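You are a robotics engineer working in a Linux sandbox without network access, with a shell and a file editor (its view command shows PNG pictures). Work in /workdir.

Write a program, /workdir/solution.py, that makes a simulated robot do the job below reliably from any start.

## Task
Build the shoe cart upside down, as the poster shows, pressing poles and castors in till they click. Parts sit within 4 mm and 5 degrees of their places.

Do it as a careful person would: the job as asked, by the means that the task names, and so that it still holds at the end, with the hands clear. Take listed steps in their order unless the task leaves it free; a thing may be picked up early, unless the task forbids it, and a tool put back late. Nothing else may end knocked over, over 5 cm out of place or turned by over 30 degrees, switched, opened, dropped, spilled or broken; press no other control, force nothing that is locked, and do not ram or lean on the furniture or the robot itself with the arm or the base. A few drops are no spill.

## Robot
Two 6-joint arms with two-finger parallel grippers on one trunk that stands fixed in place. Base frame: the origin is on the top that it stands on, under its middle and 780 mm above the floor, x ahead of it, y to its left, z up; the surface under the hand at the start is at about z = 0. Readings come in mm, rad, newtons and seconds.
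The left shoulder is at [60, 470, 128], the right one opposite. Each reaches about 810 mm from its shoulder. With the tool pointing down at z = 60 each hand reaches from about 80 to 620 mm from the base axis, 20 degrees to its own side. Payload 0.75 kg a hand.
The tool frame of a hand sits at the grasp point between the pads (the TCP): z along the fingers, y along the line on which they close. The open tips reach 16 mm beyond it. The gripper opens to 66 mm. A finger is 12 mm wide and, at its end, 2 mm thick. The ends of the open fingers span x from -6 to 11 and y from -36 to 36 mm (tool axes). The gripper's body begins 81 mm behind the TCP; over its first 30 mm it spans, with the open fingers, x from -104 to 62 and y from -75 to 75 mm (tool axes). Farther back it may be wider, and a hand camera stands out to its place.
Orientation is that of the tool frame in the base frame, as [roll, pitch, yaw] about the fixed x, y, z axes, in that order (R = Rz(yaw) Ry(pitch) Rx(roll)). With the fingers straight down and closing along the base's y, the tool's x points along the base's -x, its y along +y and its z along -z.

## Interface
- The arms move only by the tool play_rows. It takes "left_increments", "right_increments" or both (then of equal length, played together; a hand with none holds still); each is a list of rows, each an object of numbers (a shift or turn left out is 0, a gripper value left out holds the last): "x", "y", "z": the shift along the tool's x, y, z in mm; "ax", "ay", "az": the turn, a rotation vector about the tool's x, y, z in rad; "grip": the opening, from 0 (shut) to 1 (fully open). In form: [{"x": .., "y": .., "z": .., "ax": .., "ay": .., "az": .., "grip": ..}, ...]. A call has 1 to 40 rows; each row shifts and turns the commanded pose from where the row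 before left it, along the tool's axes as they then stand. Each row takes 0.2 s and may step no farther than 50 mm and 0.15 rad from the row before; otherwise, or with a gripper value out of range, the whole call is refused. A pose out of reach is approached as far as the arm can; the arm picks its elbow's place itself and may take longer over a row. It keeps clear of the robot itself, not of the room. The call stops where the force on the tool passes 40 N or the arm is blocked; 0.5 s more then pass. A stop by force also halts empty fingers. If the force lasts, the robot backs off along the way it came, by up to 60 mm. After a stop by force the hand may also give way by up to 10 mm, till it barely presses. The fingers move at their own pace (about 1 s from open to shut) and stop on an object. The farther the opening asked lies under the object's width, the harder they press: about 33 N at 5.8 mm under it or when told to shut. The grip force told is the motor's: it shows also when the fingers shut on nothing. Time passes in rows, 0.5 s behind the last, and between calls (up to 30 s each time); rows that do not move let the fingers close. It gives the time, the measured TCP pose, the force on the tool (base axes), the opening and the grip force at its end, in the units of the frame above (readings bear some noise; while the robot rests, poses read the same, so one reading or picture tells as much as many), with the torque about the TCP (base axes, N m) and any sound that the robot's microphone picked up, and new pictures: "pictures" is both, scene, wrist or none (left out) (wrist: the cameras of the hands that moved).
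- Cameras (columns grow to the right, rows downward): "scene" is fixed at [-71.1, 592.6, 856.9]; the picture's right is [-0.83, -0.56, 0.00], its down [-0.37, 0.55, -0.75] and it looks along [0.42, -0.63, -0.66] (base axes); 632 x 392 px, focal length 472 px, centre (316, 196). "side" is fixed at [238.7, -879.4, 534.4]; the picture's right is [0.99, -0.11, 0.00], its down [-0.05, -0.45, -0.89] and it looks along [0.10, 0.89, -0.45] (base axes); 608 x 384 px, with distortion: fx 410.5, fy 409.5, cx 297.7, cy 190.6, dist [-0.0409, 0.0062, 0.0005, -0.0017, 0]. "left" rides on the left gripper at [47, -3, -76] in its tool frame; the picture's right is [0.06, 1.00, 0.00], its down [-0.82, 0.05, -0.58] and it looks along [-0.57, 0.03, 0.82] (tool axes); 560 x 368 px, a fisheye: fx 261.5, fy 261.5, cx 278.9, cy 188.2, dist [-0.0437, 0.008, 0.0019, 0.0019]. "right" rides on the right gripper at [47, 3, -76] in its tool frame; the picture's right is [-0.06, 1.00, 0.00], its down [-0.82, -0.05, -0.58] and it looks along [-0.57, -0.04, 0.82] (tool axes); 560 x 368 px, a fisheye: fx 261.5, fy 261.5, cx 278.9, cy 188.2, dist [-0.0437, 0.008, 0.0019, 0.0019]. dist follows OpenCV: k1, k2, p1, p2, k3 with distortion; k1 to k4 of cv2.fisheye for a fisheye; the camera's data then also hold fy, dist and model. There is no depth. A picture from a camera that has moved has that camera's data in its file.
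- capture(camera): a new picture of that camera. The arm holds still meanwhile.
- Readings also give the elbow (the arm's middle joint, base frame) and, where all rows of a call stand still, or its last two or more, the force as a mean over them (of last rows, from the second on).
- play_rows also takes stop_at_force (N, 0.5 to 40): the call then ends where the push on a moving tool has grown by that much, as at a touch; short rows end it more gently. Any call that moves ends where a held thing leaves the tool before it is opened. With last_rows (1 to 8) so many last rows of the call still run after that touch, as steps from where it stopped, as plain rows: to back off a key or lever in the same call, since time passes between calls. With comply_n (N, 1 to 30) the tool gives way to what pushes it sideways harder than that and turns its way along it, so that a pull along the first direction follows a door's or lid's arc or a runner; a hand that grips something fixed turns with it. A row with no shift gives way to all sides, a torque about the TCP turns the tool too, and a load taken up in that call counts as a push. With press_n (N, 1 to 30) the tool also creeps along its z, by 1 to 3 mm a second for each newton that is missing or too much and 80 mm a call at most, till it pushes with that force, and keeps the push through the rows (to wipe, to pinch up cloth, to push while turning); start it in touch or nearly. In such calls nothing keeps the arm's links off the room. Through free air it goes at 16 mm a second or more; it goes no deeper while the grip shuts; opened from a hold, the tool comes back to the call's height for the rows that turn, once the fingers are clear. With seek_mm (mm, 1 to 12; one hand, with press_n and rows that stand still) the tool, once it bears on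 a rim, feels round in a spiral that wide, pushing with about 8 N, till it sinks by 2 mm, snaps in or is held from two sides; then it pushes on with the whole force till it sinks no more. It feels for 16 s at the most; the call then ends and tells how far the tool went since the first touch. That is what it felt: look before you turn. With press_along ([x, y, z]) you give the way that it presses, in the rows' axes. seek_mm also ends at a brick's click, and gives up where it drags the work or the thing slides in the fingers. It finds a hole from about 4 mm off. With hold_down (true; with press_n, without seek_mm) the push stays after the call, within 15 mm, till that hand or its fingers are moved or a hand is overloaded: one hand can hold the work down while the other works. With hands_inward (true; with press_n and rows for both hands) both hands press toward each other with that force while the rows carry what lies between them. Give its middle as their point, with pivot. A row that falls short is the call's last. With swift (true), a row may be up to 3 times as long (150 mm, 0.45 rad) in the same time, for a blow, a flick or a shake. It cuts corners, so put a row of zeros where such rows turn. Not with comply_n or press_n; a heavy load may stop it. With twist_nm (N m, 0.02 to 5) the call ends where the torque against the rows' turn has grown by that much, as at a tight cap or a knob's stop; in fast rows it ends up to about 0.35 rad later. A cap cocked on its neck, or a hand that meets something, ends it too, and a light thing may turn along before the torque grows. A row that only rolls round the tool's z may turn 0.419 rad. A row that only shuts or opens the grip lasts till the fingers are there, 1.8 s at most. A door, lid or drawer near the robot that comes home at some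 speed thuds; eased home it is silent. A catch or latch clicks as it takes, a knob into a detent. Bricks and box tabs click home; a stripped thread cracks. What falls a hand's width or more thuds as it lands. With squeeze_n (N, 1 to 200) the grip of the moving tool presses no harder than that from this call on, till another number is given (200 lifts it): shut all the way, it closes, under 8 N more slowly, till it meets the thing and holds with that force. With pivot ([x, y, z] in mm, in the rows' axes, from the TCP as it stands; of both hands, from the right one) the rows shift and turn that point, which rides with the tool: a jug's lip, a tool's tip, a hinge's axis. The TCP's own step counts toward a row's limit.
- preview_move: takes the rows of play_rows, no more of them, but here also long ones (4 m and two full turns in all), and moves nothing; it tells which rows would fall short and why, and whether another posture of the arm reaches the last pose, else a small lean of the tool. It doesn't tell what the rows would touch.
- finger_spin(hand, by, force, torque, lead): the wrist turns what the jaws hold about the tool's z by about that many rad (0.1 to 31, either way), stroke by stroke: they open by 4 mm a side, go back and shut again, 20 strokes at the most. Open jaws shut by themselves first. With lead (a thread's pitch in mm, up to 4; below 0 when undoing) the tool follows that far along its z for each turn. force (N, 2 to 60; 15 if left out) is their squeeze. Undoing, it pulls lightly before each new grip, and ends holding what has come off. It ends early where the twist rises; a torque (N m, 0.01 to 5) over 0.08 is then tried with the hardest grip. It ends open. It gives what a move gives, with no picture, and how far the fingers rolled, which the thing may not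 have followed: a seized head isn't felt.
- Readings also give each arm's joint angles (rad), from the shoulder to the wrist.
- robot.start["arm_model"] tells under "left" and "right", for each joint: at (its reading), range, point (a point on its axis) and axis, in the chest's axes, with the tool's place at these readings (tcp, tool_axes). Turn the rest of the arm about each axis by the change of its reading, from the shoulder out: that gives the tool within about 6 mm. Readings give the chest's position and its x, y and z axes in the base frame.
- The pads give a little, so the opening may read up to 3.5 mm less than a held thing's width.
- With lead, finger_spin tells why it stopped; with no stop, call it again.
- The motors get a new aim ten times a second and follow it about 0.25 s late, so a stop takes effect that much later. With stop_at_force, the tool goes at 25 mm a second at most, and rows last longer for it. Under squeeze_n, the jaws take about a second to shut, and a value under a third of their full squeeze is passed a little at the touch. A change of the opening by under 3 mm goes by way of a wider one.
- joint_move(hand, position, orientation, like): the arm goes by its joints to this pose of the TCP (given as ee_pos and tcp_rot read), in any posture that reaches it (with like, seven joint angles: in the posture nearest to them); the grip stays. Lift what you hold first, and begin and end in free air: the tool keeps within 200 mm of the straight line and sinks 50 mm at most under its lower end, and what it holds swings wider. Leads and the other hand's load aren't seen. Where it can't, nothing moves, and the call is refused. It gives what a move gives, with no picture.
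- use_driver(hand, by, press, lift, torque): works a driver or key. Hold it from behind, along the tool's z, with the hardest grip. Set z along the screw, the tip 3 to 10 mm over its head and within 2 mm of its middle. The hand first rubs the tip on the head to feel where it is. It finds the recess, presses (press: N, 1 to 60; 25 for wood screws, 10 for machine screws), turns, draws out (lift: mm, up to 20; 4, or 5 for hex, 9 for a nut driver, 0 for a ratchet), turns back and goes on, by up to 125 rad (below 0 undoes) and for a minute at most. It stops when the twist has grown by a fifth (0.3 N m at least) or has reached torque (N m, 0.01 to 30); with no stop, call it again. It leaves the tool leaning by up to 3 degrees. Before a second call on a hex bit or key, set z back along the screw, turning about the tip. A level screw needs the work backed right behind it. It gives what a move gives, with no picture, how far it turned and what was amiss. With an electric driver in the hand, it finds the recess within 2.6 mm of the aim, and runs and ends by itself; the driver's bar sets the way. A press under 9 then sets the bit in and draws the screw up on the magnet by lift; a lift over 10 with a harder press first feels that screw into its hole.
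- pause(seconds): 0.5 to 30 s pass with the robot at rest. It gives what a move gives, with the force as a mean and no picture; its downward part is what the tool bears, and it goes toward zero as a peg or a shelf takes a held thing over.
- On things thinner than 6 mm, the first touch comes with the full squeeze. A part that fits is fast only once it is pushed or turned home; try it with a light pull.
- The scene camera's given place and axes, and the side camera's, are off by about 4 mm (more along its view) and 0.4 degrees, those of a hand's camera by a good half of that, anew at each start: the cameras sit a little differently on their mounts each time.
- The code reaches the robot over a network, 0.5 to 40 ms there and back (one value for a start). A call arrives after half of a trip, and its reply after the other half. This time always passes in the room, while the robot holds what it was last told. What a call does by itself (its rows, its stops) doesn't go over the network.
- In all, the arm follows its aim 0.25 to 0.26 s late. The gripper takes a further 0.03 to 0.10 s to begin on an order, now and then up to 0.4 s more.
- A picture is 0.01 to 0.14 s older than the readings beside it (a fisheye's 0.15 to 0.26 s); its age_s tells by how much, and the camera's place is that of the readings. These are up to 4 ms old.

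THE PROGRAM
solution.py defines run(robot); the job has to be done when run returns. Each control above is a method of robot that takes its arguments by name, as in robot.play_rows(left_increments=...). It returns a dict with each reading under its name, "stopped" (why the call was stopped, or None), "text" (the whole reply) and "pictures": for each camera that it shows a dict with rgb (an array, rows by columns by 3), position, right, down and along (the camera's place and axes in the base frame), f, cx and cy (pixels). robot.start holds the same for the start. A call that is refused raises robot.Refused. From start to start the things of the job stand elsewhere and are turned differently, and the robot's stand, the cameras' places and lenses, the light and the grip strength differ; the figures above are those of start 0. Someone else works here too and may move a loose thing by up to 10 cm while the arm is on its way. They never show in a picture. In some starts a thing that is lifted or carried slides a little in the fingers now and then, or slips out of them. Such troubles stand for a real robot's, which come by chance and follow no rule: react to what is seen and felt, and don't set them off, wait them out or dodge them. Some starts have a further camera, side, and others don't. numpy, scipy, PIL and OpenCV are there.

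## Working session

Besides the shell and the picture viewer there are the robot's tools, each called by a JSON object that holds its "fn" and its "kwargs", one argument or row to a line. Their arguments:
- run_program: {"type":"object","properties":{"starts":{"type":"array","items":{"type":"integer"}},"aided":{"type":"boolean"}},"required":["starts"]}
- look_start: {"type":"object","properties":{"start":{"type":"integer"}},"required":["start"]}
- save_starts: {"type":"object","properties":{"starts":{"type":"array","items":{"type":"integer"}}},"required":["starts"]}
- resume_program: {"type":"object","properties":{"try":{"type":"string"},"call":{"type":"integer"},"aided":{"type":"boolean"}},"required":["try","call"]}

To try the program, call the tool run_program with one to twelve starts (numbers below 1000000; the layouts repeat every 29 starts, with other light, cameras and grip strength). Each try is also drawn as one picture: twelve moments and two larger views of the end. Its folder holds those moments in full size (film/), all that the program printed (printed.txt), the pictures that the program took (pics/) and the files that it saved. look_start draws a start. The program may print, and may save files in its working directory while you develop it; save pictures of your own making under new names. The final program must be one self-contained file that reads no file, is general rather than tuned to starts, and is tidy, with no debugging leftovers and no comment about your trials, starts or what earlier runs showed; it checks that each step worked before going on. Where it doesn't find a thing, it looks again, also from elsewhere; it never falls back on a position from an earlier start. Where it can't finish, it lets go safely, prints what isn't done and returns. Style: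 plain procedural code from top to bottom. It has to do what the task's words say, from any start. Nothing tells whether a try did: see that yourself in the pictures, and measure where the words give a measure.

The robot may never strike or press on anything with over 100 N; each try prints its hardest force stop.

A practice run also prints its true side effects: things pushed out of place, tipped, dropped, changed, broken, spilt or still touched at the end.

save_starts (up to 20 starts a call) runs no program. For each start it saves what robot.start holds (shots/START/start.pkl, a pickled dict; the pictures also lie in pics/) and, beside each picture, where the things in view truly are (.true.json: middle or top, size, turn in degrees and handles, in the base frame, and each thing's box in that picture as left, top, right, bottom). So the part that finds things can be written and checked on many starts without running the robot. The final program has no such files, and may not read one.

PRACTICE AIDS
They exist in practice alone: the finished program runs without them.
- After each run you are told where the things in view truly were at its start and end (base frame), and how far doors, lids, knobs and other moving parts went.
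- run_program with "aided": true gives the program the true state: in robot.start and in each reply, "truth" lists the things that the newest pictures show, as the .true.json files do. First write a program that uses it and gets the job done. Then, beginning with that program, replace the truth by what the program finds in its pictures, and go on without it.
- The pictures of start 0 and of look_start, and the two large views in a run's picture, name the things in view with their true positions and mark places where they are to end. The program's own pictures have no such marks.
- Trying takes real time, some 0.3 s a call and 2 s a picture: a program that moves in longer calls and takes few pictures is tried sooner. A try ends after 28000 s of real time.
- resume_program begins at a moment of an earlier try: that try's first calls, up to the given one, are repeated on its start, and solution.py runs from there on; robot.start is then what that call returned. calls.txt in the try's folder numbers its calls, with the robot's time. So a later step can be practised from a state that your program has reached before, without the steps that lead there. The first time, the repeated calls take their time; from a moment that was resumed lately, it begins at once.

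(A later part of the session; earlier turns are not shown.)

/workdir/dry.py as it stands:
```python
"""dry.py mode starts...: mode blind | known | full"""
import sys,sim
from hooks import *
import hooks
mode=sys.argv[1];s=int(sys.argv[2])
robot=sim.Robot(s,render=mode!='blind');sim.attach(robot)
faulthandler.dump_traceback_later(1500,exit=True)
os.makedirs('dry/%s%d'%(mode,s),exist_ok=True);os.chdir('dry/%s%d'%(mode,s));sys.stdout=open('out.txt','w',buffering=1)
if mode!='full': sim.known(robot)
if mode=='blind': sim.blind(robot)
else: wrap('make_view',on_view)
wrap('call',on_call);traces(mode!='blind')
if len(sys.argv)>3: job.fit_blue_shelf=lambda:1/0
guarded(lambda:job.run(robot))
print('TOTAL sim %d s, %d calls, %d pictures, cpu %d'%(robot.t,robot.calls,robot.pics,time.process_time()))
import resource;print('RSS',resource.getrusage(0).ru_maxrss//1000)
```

View /workdir/v/a.png

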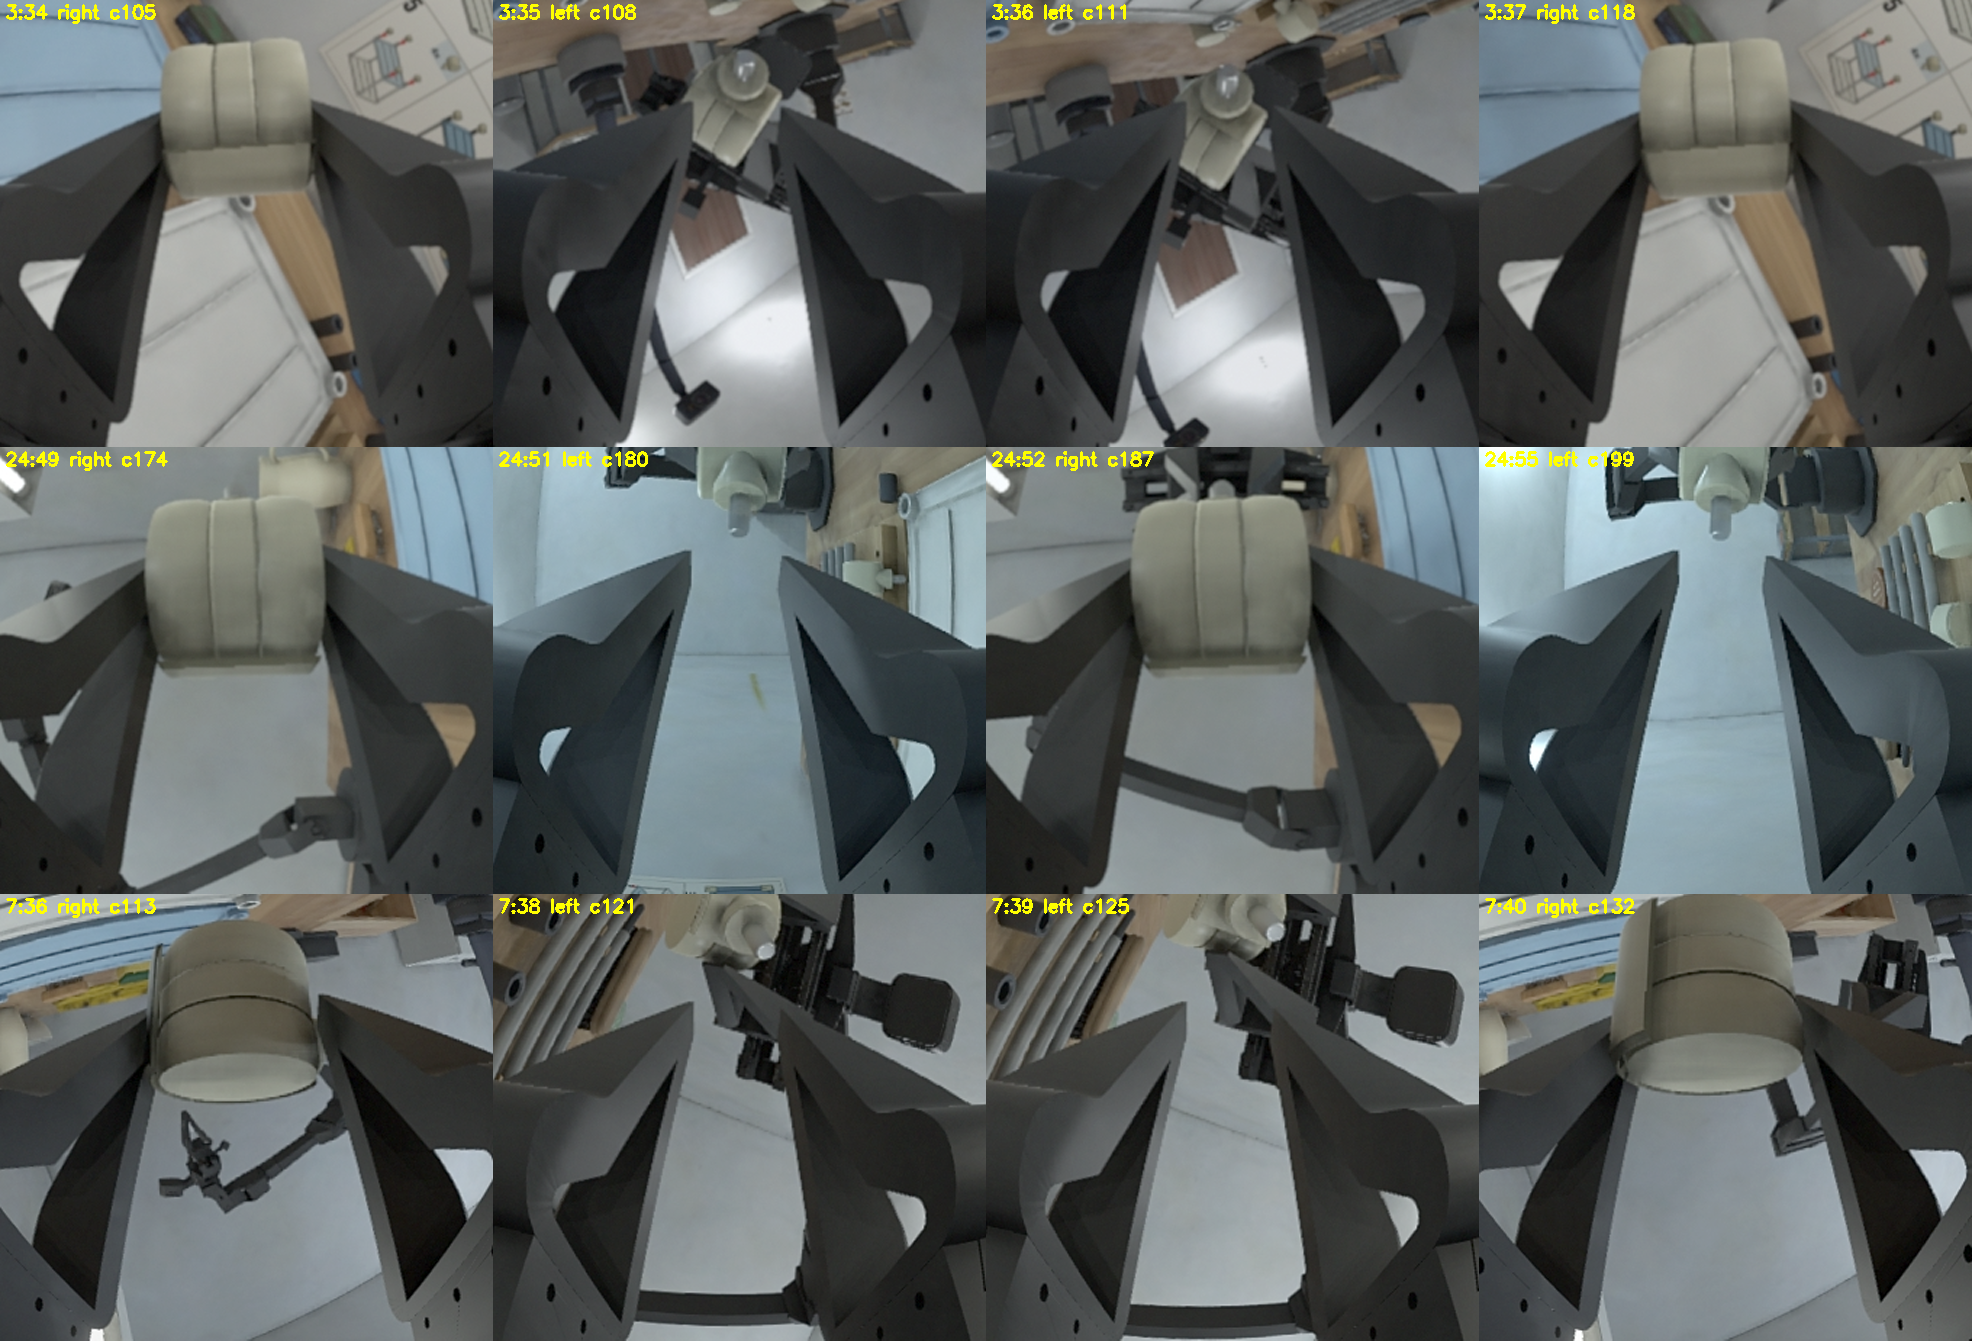

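```bash
cd /workdir; python - <<'E'
import re,glob
for f in sorted(glob.glob('runs/031_start*/out.txt')):
    T={int(l.split()[0]):(float(l.split()[1]),l.split()[3]) for l in open(f.replace('out.txt','calls.txt')) if l[0].isdigit()}
    L=open(f).read().split('\n')
    for i,l in enumerate(L):
        if 'arrived' in l:
            c=int(l[1:].split()[0]);nx=L[i+1];c2=int(nx[1:].split()[0])
            print(f[5:16],c,l.split('arrived')[1][:20],[round(T[k+1][0]-T[k][0],1) for k in range(c,c2)],nx.split(']',1)[1][:40])
E
ls runs/031_start3/film runs/031_start3/pics | head -30
```

```text
031_start12 96  [-0.7 -0.2 -2.8 -0. [1.1, 0.9]   < grasp right 6.0 | true [543.0, -183.
031_start12 116  [-1.8  0.  -1.2 -0. [1.1]   < grasp left 34.5 | true [242.0, -141.
031_start12 338  [ 2.3 -0.9 -2.1 -0. [1.1]   < grasp right 6.8 | true [440.0, -100.
031_start12 357  [ 1.1  0.3 -2.7 -0. [0.9]   < grasp left 34.4 | true [378.0, -72.0
031_start18 98  [-5.2 -2.3 -5.1  0. [1.1, 1.6]   < grasp right 35.3 | true [600.0, -13.
031_start18 117  [ 0.7 -0.7 -1.1  0. [1.1]   < grasp left 6.7 | true [317.0, 63.0, 
031_start18 136  [-0.6 -0.4 -3.7  0. [1.1]   < grasp right 34.3 | true [290.0, -52.
031_start18 458  [-0.9 -1.6 -1.8 -0. [0.9]   < grasp right 34.6 | true [575.0, -245
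031_start24 105  [-1.6  3.1 -3.3 -0. [0.9, 1.1, 1.1, 1.3]   ! grasp the left hand did not get hold
031_start24 126  [ 0.1  2.8 -2.   0. [1.0, 0.9]   < grasp right 6.2 | true [464.0, -167.
031_start24 142  [-0.6 -0.8 -1.3  0. [1.6]   < grasp left 42.3 | true [337.0, -6.0,
031_start24 162  [-0.2  0.1 -0.5  0. [1.1]   < grasp right 34.7 | true [198.0, -30.
031_start24 181  [-0.1  1.6 -1.7  0. [1.2, 1.1, 1.3]   ! grasp the left hand did not get hold
031_start24 200  [-1.   1.5 -1.6  0. [0.9, 1.1, 1.5]   ! grasp the left hand did not get hold
031_start24 231  [-0.5 -1.5 -1.  -0. [0.9]   < grasp left 6.4 | true [398.0, -85.0,
031_start24 249  [ 2.2 -1.3 -0.6 -0. [1.1]   < grasp right 34.5 | true [335.0, -109
031_start25 111  [ 0.6  0.5 -2.9 -0. [0.9, 1.4]   < grasp right 40.8 | true [488.0, -191
031_start25 127  [ 2.  -2.8 -2.   0. [1.1]   < grasp left 6.3 | true [460.0, -73.0,
031_start25 147  [ 4.  -0.9 -1.4 -0. [1.1]   < grasp right 34.3 | true [357.0, 7.0,
031_start25 438  [-5.4  3.2 -3.4 -0. [1.2, 1.1, 1.1, 1.3]   ! grasp the right hand did not get hol
031_start25 469  [-1.1  1.3 -1.5 -0. [1.1, 1.1, 1.6]   ! grasp the right hand did not get hol
031_start26 96  [ 1.2  2.2 -3.   0. [0.9, 1.0]   < grasp right 6.4 | true [452.0, -75.0
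031_start26 113  [-0.3  0.1 -3.4 -0. [1.5]   < grasp left 44.3 | true [365.0, 126.0
031_start26 133  [ 0.4  0.3 -2.6 -0. [1.1]   < grasp right 34.6 | true [187.0, 3.0,
031_start26 449  [ 2.6  0.  -2.4 -0. [1.0, 0.9]   < grasp left 6.4 | true [304.0, -77.0,
031_start26 467  [ 0.6 -0.9 -1.9  0. [1.0]   < grasp right 34.9 | true [478.0, -80.
031_start3/ 96  [-1.2  4.4 -2.2 -0. [0.7, 1.4]   < grasp right 34.3 | true [281.0, -214
031_start3/ 112  [-0.3  1.2 -2.6 -0. [0.9, 1.1, 1.4]   ! grasp the left hand did not get hold
031_start3/ 131  [ 0.4  1.2 -2.6 -0. [1.1]   < grasp left 6.5 | true [303.0, 79.0, 
031_start3/ 150  [-2.4 -0.6 -1.   0. [1.1]   < grasp right 34.5 | true [178.0, -11.
031_start3/ 301  [ 1.3  0.5 -1.3  0. [1.7, 0.9, 1.5]   ! grasp the right hand did not get hol
031_start3/ 323  [-0.6  0.6 -3.  -0. [0.9, 0.9, 0.9, 1.4]   ! grasp the right hand did not get hol
031_start3/ 343  [-0.7 -0.4 -1.3  0. [1.1, 1.1, 1.6]   ! grasp the right hand did not get hol
031_start3/ 362  [-0.  -1.6 -2.4  0. [0.7, 1.1]   < grasp right 34.4 | true [95.0, -182.
031_start5/ 107  [ 1.3  0.8 -2.   0. [1.2]   < grasp right 34.9 | true [575.0, -91.
031_start5/ 123  [ 0.5  1.1 -2.5 -0. [1.1]   < grasp left 6.8 | true [270.0, 32.0, 
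031_start5/ 143  [-1.5  1.  -2.3 -0. [0.9]   < grasp right 34.8 | true [266.0, -128
031_start5/ 446  [ 1.3  0.6 -4.   0. [0.9, 1.1]   < grasp right 34.4 | true [438.0, -92.
031_start7/ 104  [-2.1 -0.9 -4.   0. [0.9, 1.4]   < grasp right 41.5 | true [281.0, -116
031_start7/ 126  [-1.5  4.1 -1.7 -0. [1.2, 1.1, 1.5]   ! grasp the left hand did not get hold
031_start7/ 180  [-1.5  0.7 -2.8 -0. [0.9, 0.9]   < grasp left 6.3 | true [190.0, -184.0
031_start7/ 196  [ 0.7 -0.1 -2.7  0. [1.1]   < grasp right 34.2 | true [351.0, -57.
runs/031_start3/film:
00_0s.png
01_20s.png
02_71s.png
03_93s.png
04_141s.png
05_195s.png
06_275s.png
07_341s.png
08_468s.png
09_578s.png
10_756s.png
11_820s.png

runs/031_start3/pics:
000_left.json
000_left.png
000_right.json
000_right.png
000_scene.json
000_scene.png
000_side.json
000_side.png
007_scene.json
007_scene.png
011_left.json
011_left.png
015_left.json
015_left.png
019_left.json
```

```bash
cd /workdir/src; cat 86_shelf.py 30_arm.py
```

```text
# ---------------------------------------------------------------- the blue shelf

# Lying flat, the shelf offers only its low rim, and that grip cannot bear it level. So the left hand
# tips it up by the rim, leans it on the left poles, and then takes it across its thickness.
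PINCH = Record(pose=shift(0, -106.5, 16.5) @ rx(12 * DEG) @ ry(np.pi) @ shift(-3.4, 0, -17), width=18, firm=False)
# An edge grip aims at the shelf's middle from a slant, and the hand leans from that aim.
EDGE_GRIPS = [Record(pose=shift(z=12) @ rz(-slant) @ shift(y=-101) @ rx(-90 * DEG) @ ry(lean) @ shift(-3),
                     lean=lean, width=23, firm=True)
              for slant, lean in np.array([(0, 0), (2.5, 0), (5, 0), (5, 5), (5, 10), (5, 15)]) * DEG]
STEEP, LEANING = 78 * DEG, 75.5 * DEG
LIFT = shift(0, 30, 40)  # takes the leaning shelf off the table and the poles


def tipped(flat, angle):
    """A shelf's pose once it is tipped up about its left lower edge."""
    return flat @ shift(y=115) @ rx(-angle) @ shift(y=-115)


def laid_flat(pose):
    """The level pose from which a shelf is tipped to about that pose."""
    return at((pose @ shift(y=115))[:3, 3] * [1, 1, 0]) @ rz(heading(pose)) @ shift(y=-115)


def tilt_of(pose):
    return np.arccos(min(pose[2, 2], 1))


def find_again(shelf):
    """Look for the blue shelf on the table, or for the cart, from one place after another."""
    top = S.blue if S.blue.on == "cart" else shelf
    for hand, aside in product(OTHER, (0, -80, 80)):
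        point = middle_of(top) + [0, aside, 0]
        show = point + grid((-200, 200), (-130, 130), [0])
        view = None if S.held[hand] else look_at(hand, point, 330, (15 if point[2] > 200 else 40, 85), show=show)
        if view and (find_cart if shelf is S.white else find_shelf)(shelf, [held_still(view)]):
            return
    raise Trouble(f"the {shelf.kind} is not found")


def take_shelf(grip, gap):
    """Take the blue shelf with the left hand."""
    pivot = S.blue.pose @ at(grip.pose[:3, 3])
    shelf = thing([S.blue], pivot, (6, 6, 5, .02, .01, .015) if grip.firm else (5, 6, 3, .012, .008, .015))
    if not grip.firm:
        shelf.bodies = [(GROOVED, shelf.bodies[0][1])]

    def locate():
        view = own_view("left")
        found = search([view], shelf)
        if found.scores[0] < .35:
            lose(S.blue)
            raise Trouble("the blue shelf is not where it was")
        S.blue.pose = found.places[0]
        return S.blue.pose @ shift(z=2 if grip.firm else -2)

    rest("right")
    set_fingers("left", gap)
    travel("left", reach("left", backed(S.blue.pose @ grip.pose, 44 if grip.firm else 60)))
    approach("left", grip, locate)
    grasp("left", S.blue, grip)


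def move_by_rim(target, angle):
    """Tip the blue shelf up by its rim to that angle, and take it to the level pose that target() gives."""
    take_shelf(PINCH, 29)
    origin, start, flat = laid_flat(place_of(S.blue)), tilt_of(place_of(S.blue)), target()
    glide("left", tipped(origin, np.linspace(start + 6 * DEG, angle, 12)) @ PINCH.pose, 9)
    check_hold("left")
    lift = 12 if angle == STEEP else 0
    way = [raised(tipped(T, angle), lift) for T in (origin, shift(y=lift) @ flat)] + [raised(tipped(flat, angle), -3)]
    glide("left", way @ PINCH.pose, 8)
    check_hold("left")


def release_rim(angle):
    """Let the shelf that is held by its rim come to rest at that angle."""
    flat, tilt = laid_flat(place_of(S.blue)), tilt_of(place_of(S.blue))
    if angle == 0:
        glide("left", raised(tipped(flat, np.linspace(tilt, 0, 12)), -2) @ PINCH.pose, 7)
    set_fingers("left", 32)
    set_free(S.blue, tipped(flat, angle))
    withdraw("left", 60)


def uncover_white():
    """Where the blue shelf lies on the white one, lay it beside that."""
    over_white = moved(S.white.pose, block((-178, 178), (-113, 113), (0, 90), 13))
    if S.blue.on == "left":
        release_rim(0)
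    if S.last_seen.pop("blue shelf", None) is not None:
        find_again(S.blue)
    if clearance(balls_at(SHAPES["blue shelf"], S.blue.pose), [over_white]) < 0:
        move_by_rim(lambda: laid_flat(S.white.pose) @ shift(-15, 252), 18 * DEG)
        release_rim(0)


def leaning_place():
    """The level pose from which the blue shelf, tipped up, leans on the left poles."""
    touch = (S.white.pose @ shift(0, SOCKETS[0, 1] + 8, 230 * np.sin(LEANING)))[:3, 3]
    return at(touch * [1, 1, 0]) @ rz(heading(S.white.pose)) @ shift(y=230 * np.cos(LEANING) - 115)


def shelf_seat():
    return S.white.pose @ shift(z=SEAT["blue shelf"])


def turning_way(grip, stops):
    """Tool poses for rows of x, y, z, heading and swing, at none of which the shelf's weight
    turns it between the pads."""
    return at(stops[:, :3]) @ rz(stops[:, 3] * DEG) @ rx((stops[:, 4] + 180) * DEG) @ ry(grip.lean)


def plan_turning():
    """A grip on the leaning shelf's upper edge, and a way to turn it round as it hangs and to
    swing it level over the poles. A first guess is improved by small random changes."""
    blocks = obstacles("left", S.blue)

    def cost(grip, stops):
        start, home = S.blue.pose @ grip.pose, shelf_seat() @ rz(np.pi) @ grip.pose
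        way = straight_way(LIFT @ start, [*turning_way(grip, stops), raised(home, ENTRY["blue shelf"] + 44)], 30)
        q = posture("left", np.array([backed(start, 44), start, *way, home, backed(home, 40)]))[0]
        room = min(arm_clearance("left", q, 46, blocks).min() + 20,
                   clearance(balls_at(SHAPES["blue shelf"], way @ inv(grip.pose)), blocks).min())
        beyond = np.maximum(LOW - q, q - HIGH).clip(0).max(1)
        jerk = np.abs(np.diff(q, axis=0)).max() > 1
        return (2 * strain(q).mean() + 100 * (beyond ** 2).sum() + (max(40 - room, 0) / 15) ** 2
                + HOPELESS * jerk + 3 * grip.lean + (norm(stops - guess) / 250) ** 2)

    stops = guess = np.array([(335, 290, 335, 15, 0), (335, 360, 335, 100, 0), (335, 360, 335, 180, 0),
                              (335, 360, 355, 180, 45), (335, 360, 375, 180, 90)]) + [0, S.white.pose[1, 3], 0, 0, 0]
    grip = min(EDGE_GRIPS, key=lambda grip: cost(grip, stops))
    least = cost(grip, stops)
    for _ in range(400):
        changed = stops + S.random.normal(size=stops.shape) * [12, 12, 8, 6, 0] * (S.random.random((5, 1)) < .4)
        changed[-1, 2] = max(changed[-1, 2], 372)
        least, stops = min((least, stops), (cost(grip, changed), changed), key=lambda pair: pair[0])
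    if least > 6:
        raise Trouble("no way to turn the blue shelf")
    return grip, [*turning_way(grip, stops), raised(shelf_seat(), ENTRY["blue shelf"] + 44) @ rz(np.pi) @ grip.pose]


def shelf_in_cart(views):
    """The blue shelf's pose in the cart, as views of both show it."""
    cart = cart_about(shelf_seat(), 8, .02)
    views = [Record(**{**vars(registered(view, cart)[0]), "spread": view.spread}) for view in views]
    shelf = thing([S.blue], place_of(S.blue) @ at(S.blue.grip.pose[:3, 3]), (6, 6, 6, .04, .015, .03))
    found = search(views, shelf, [cart_about(shelf_seat(), 1e-3, 1e-6)], seeds=5)
    if found.scores.min() < .3:
        raise Trouble("the blue shelf or the poles are not seen")
    return inv(found.places[1]) @ found.places[0]


def highest_corner(pose):
    return apply(pose, np.c_[SOCKETS, np.zeros(4)])[:, 2].max() - SEAT["blue shelf"]


def lower_shelf():
    """Lower the level shelf onto the poles' tips while the right hand watches, and let go."""
    point = (shelf_seat() @ shift(0, -70, 55))[:3, 3]
    show = apply(shelf_seat(), grid((-175, 175), (-105, 105), (20, 80)))
    avoid, eyes = swept(S.blue, home_for(S.blue, shelf_seat())), []

    def measure():
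        views = take("right") if eyes else []
        for _ in range(4):
            if len(views) < 2:
                view = look_at("right", point, 240, (-15, 35), [v.pose[:3, 3] for v in views], show, avoid=avoid)
                views += [view] if view else []
        check_hold("left")
        if len(views) < 2:
            raise Trouble("the blue shelf cannot be watched")
        eyes.append(views[-1].pose)
        seen = S.white.pose @ shelf_in_cart(views)
        error = at((tool("left") - seen @ S.blue.grip.pose)[:3, 3])
        S.blue.pose = inv(tool("left")) @ error @ seen
        return error @ shelf_seat()

    bring_home(S.blue, measure, lambda height: height < 20 and highest_corner(shelf_in_cart(take("right"))) < 25)
    let_go(S.blue, shift(z=SEAT["blue shelf"]) @ rz(np.pi))
    if highest_corner(shelf_in_cart(take("right"))) > 4:
        print("the blue shelf is not quite down")


def set_shelf_down():
    """Take the held shelf back the way it has come."""
    if not S.blue.grip.firm:
        return release_rim(0)
    way = np.array(S.blue.way)
    come = norm(untwist(inv(way) @ tool("left")) * [1, 1, 1, 150, 150, 150], axis=1).argmin()
    glide("left", way[come::-1], 10)
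    set_fingers("left", 46)
    set_free(S.blue, place_of(S.blue))
    withdraw("left")


def fit_blue_shelf():
    """Get the blue shelf onto the poles, from wherever it is."""
    if S.blue.on == "left":
        S.blue.misses += 1
        if not S.blue.grip.firm or S.blue.misses % 2 == 0:
            set_shelf_down()
    if S.last_seen.pop("blue shelf", None) is not None:
        find_again(S.blue)
    if S.blue.on == "table":
        if tilt_of(S.blue.pose) < 45 * DEG:
            move_by_rim(leaning_place, STEEP)
            release_rim(LEANING)
        grip, way = plan_turning()
        take_shelf(grip, 46)
        S.blue.way = [tool("left"), LIFT @ tool("left"), *way]
        glide("left", S.blue.way[1:], 12)
        check_hold("left")
    if S.blue.on == "left":
        lower_shelf()


# ---------------------------------------------------------------- the arms' kinematics

OTHER = {"left": "right", "right": "left"}
SENSE = {"left": -1, "right": 1}
SHOULDER = {"left": shift(60, 470, 128), "right": shift(60, -470, 128)}
UPPER_LENGTH, FOREARM_LENGTH, HAND_LENGTH, ELBOW_OFFSET = 305.94, 300, 199.7, .1974
# The ranges used keep the elbow bent, and the wrist on one side of its singularity.
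LOW = np.array([-1.6, -1.5, .48, -2.95, .3, -2.95])
HIGH = np.array([2.4, 1.15, 2.8, 2.95, 2.12, 2.95])
REST = np.array([-.1, -.55, 1.75, 0, 1.75, 0])
BACKLASH = np.array([.25, .14, .13, .22, .15, .5]) * DEG
STIFFNESS = np.array([100, 200, 400, 72, 125, 30])  # N m / rad

# An arm's errors: six joint offsets, the sag of shoulder and elbow, the tool's shift and tilt,
# and the base's shift and tilt.
ERROR_SPREAD = np.array([.02, .008, .008, .04, .04, .04, .01, .01,
                         1.5, 1.5, 3, .003, .003, 4, 4, 3, .003, .003])


def links(hand, q):
    """The frames of the upper arm, the forearm and the tool, for joints as they are read."""
    q, sense = np.moveaxis(q, -1, 0), SENSE[hand]
    upper = SHOULDER[hand] @ rz(sense * q[0]) @ ry(q[1] + ELBOW_OFFSET)
    fore = upper @ shift(z=UPPER_LENGTH) @ ry(q[2] - ELBOW_OFFSET)
    wrist = fore @ shift(z=FOREARM_LENGTH) @ rz(sense * q[3]) @ ry(q[4]) @ rz(sense * q[5])
    return upper, fore, wrist @ shift(z=HAND_LENGTH)


def read_pose(hand, q):
    return links(hand, q)[2]


def leverage(q):
    """How strongly the arm's weight turns each joint."""
    q = np.moveaxis(q, -1, 0)
    sin, cos = np.sin(q[1] + q[2]), np.cos(q[1] + q[2])
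    elbow = sin + .27 * (sin * np.cos(q[4]) + cos * np.sin(q[4]) * np.cos(q[3]))
    return np.stack([0 * sin, elbow + 1.2 * np.sin(q[1] + ELBOW_OFFSET), elbow,
                     sin * np.sin(q[3]) * np.sin(q[4]),
                     sin * np.cos(q[3]) * np.cos(q[4]) + cos * np.sin(q[4]), 0 * sin], -1)


def joint_errors(q, errors):
    return errors[:6] + leverage(q) * [0, .5 * errors[6], .4 * errors[7], .004, -.007, 0]


def end_errors(hand, errors):
    """How the arm's base and its tool lie off their places."""
    base = SHOULDER[hand] @ twist(np.r_[errors[13:], 0]) @ inv(SHOULDER[hand])
    return base, twist(np.r_[errors[8:13], 0])


def true_pose(hand, q, errors=None):
    errors = S.errors[hand] if errors is None else errors
    base, tip = end_errors(hand, errors)
    return base @ read_pose(hand, q + joint_errors(q, errors)) @ tip


def tool(hand):
    return true_pose(hand, S.q[hand])


def posture(hand, T):
    """The joint readings at which the tool truly is at T, and whether the arm can take them."""
    base, tip = end_errors(hand, S.errors[hand])
    T, sense = inv(base @ SHOULDER[hand]) @ T @ inv(tip), SENSE[hand]
    x, y, z = np.moveaxis(backed(T, HAND_LENGTH)[..., :3, 3], -1, 0)
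    a, b, c = UPPER_LENGTH, FOREARM_LENGTH, np.sqrt(x * x + y * y + z * z)
    yaw, lean = np.arctan2(y, x), np.arctan2(np.hypot(x, y), z)
    upper = lean - np.arccos(np.clip((a * a + c * c - b * b) / (2 * a * c), -1, 1))
    fore = lean + np.arccos(np.clip((b * b + c * c - a * a) / (2 * b * c), -1, 1))
    W = ry(-fore) @ rz(-yaw) @ T
    q = np.stack([sense * yaw, upper - ELBOW_OFFSET, fore - upper + ELBOW_OFFSET,
                  sense * np.arctan2(W[..., 1, 2], W[..., 0, 2]),
                  np.arccos(np.clip(W[..., 2, 2], -1, 1)),
                  sense * np.arctan2(W[..., 2, 1], -W[..., 2, 0])], -1)
    q = q - joint_errors(q, S.errors[hand])
    return q, ((q > LOW) & (q < HIGH)).all(-1)


def strain(q):
    """A cost that grows as a posture nears the ends of the joints' ranges."""
    room = np.minimum(q - LOW, HIGH - q) / [.2, .2, .6, .3, .3, .3]
    return (np.clip(1 - room, 0, 1) ** 2).sum(-1)


def jacobian(hand, q, pose=np.eye(4)):
    """For each joint's turn, the motion of a point that has that pose in the tool's frame."""
    poses = read_pose(hand, q + np.vstack([np.zeros(6), 1e-4 * np.eye(6)])) @ pose
    return (poses[1:, :3, 3] - poses[0, :3, 3]) * 1e4


def bend_under(hand, q, force):
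    """How far the joints give to a force on the tool."""
    return jacobian(hand, q) @ force / STIFFNESS / 1000


def lead(hand, q, way):
    """How far the command has to lie beyond the joints for weight and for friction."""
    lever = leverage(q)
    weight = lever * [0, -14.5, 0, 6, -4.8, 0] + [0, 0, -6.5, 0, 0, 0]
    friction = [3.2, 8, 5.7, 3.2, 4, 4.5] + np.abs(lever) * [0, 7, 2.5, 3, 0, 0]
    load = WEIGHT[S.held[hand].kind] if S.held[hand] else 0
    return (weight + way * friction) / 1000 + way * BACKLASH + bend_under(hand, q, [0, 0, load])
```

```bash
cd /workdir; for r in 027 031; do grep -h arrived runs/${r}_start*/out.txt | sed 's/.*\[//;s/\]//' | python -c "
import sys,numpy as np
a=np.array([list(map(float,l.split())) for l in sys.stdin]);print(len(a),a.mean(0).round(2),a.std(0).round(2))"; done; grep -n -A16 'def approach' src_bak2/82_pick.py; for s in 12 10; do tail -1 runs/027_start$s/calls.txt; tail -1 runs/027_start$s/out.txt | cut -c1-100; done; cat runs/027_start10/out.txt | grep -A25 'insert castor' | cut -c1-220; cat dryall.sh; wc -l sim.py dry.py
```

```text
105 [ 0.15 -0.24 -2.06  0.08 -0.05  0.04] [1.29 1.39 4.07 0.32 0.4  0.29]
42 [-0.2   0.36 -2.27 -0.04  0.03 -0.04] [1.77 1.58 0.98 0.22 0.22 0.31]
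72:def approach(hand, grip, locate):
73-    """Bring the open fingers round a part, led by looks that tell its pose as this arm sees it."""
74-    for back in (40, 32, 32):
75-        goal = locate() @ grip.pose
76-        off = norm(apply(inv(tool(hand)), [goal[:3, 3]])[0, :2])
77-        if back < 40 and off < 3.5:
78-            break
79-        glide(hand, backed(goal, back), 12)
80-        q, onward = reach(hand, backed(goal, np.array([back, back - 4])))
81-        settle(hand, q, np.where(onward > q, 1, -1), jacobian(hand, q), 1.5)
82-    glide(hand, goal, 7)
83-
84-
85-def pick(part, hand, grip):
86-    def locate():
87-        found = search([own_view(hand)], loose(part, part.pose, 6, .06))
88-        if found.scores[0] < .45:
912 1423.5 s play_rows
[905 3568s]   < poise off [-1.7 -0.1  7.8] tilt [-1.4 -1.9]
824 1229.1 s play_rows
[824 2924s] end
[728 2469s]  > insert castor left 0 w35 [-2. -0. 44.] z[0.8 0.  0.5]
[736 2514s]   < sight v134 off [-4.4 -4.3 24.7] tilt [ 0.8 -0.5] local [-0.4  1.6 -1.8] doubt 0.65 sc [0.6, 0.66] | true [508.0, 87.0, 382.0] y177 t1 mine [505.6 100.4 383.8]
[743 2538s]   < poise off [-2.2  1.2  5.3] tilt [0.  0.1]
[746 2546s]   < sight v136 off [-6.  -4.5  1.6] tilt [0.2 0.9] local [2.4 6.  1.3] doubt 0.23 sc [0.54, 0.54] | true [507.0, 88.0, 359.0] y176 t1 mine [506.8 105.2 363.8]
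[752 2573s]   < poise off [-3.8  1.5  8.5] tilt [-0.4  1.2]
[755 2578s]   < sight v138 off [-4.6 -0.1  8.6] tilt [-0.2  1.2] local [2.8 6.2 0.8] doubt 0.13 sc [0.61, 0.59] | true [509.0, 94.0, 365.0] y177 t1 mine [508.4 109.9 370.3]
[757 2588s]   < poise off [-3.8  1.6  9.3] tilt [-0.4  0.9]
[775 2689s]   < press height -46.34 [0.8 1. ] F [-0.5 -0.7 -0.2] 13.0/1 9.1/1 8.1/0 2.2/4 -0.4/7 0.2/8 0.6/13 -1.0/17 -1.0/19 -3.8/21 -4.7/22 -12.0/22 -19.8/23 -44.7/20 -46.7/29 -46.8/30 -46.3/35 -46.1/-0
[779 2706s]   < sight v140 off [-10.8 -15.9  -5. ] tilt [2.8 5.1] local [10.3 22.  11.6] doubt 0.43 sc [0.25, 0.32] | true [524.0, 79.0, 323.0] y166 t119 mine [511.  111.5 367.5]
[786 2733s]   < poise off [-3.4  1.5  7.4] tilt [-0.8  0.4]
[789 2740s]   ! sight the castor or its seat is not seen
[789 2740s]  ! insert the castor or its seat is not seen
[789 2740s] ! fit_next the castor or its seat is not seen
trying again: the castor or its seat is not seen
[790 2745s] > fit_next castor [0, 1, 2, 3]
[790 2745s]  > find_again white shelf
[793 2759s]  < find_again [343.2  12.2   4.1]
[793 2762s]  > insert castor left 0 w35 [-1.  3. 49.] z[0.8 0.  0.6]
[800 2805s]   ! sight the castor or its seat is not seen
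[800 2805s]  ! insert the castor or its seat is not seen
[800 2805s] ! fit_next the castor or its seat is not seen
trying again: the castor or its seat is not seen
[801 2809s] > fit_next castor [0, 1, 2, 3]
[801 2809s]  > find_again white shelf
[804 2825s]  < find_again [342.8   8.7  -3.2]
[804 2825s]  > put_down castor
[804 2826s]  ! put_down no place to lay the castor down
[804 2826s] ! fit_next no place to lay the castor down
trying again: no place to lay the castor down
[805 2834s] > fit_next castor [0, 1, 2, 3]
[805 2837s]  > insert castor left 0 w35 [-0.  3. 50.] z[0.9 0.1 0.5]
[812 2874s]   < sight v148 off [ -0.6 -16.2  24.9] tilt [-1.7  8.2] local [1.3 3.7 2.1] doubt 0.16 sc [0.28, 0.27] | true [524.0, 79.0, 323.0] y166 t119 mine [511.3  98.7 382.5]
[819 2897s]   < poise off [-2.4  0.3  5.7] tilt [-0.3  0.3]
[822 2905s]   ! sight the castor or its seat is not seen
[822 2905s]  ! insert the castor or its seat is not seen
[822 2905s] ! fit_next the castor or its seat is not seen
trying again: the castor or its seat is not seen
giving up (fit_next did not work in 4 attempts); not done: the castors
[823 2910s] > finish
[823 2910s]  > put_down castor
[823 2911s]  ! put_down no place to lay the castor down
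no place to lay the castor down
[824 2924s] < finish white [342.8   8.7  -3.2] -0.47 blue [343.8   8.1 264.8] | true [349.0, 5.0, 285.0] y180 t0 mine [343.9   8.1 281.8]
[824 2924s] end
mode=$1; shift
printf '%s\n' "$@" | xargs -P2 -I{} timeout 560 python dry.py $mode {}
for s in "$@"; do echo "== $s: $(grep -c hand_over dry/$mode$s/out.txt) hand-overs; $(tail -1 dry/$mode$s/out.txt); miss $(grep ENTER dry/$mode$s/out.txt | sed 's/.*miss \[\([0-9. ]*\)\].*/\1/' | tr '\n' ' ')"; grep -E 'trying|giving|CLOSE|Error|elsewhere|LET GO' dry/$mode$s/out.txt | cut -c1-150| sed 's/CLOSE arm \([a-z]*\).*/CLOSE \1/' | uniq -c; done
  147 sim.py
   16 dry.py
  163 total
```

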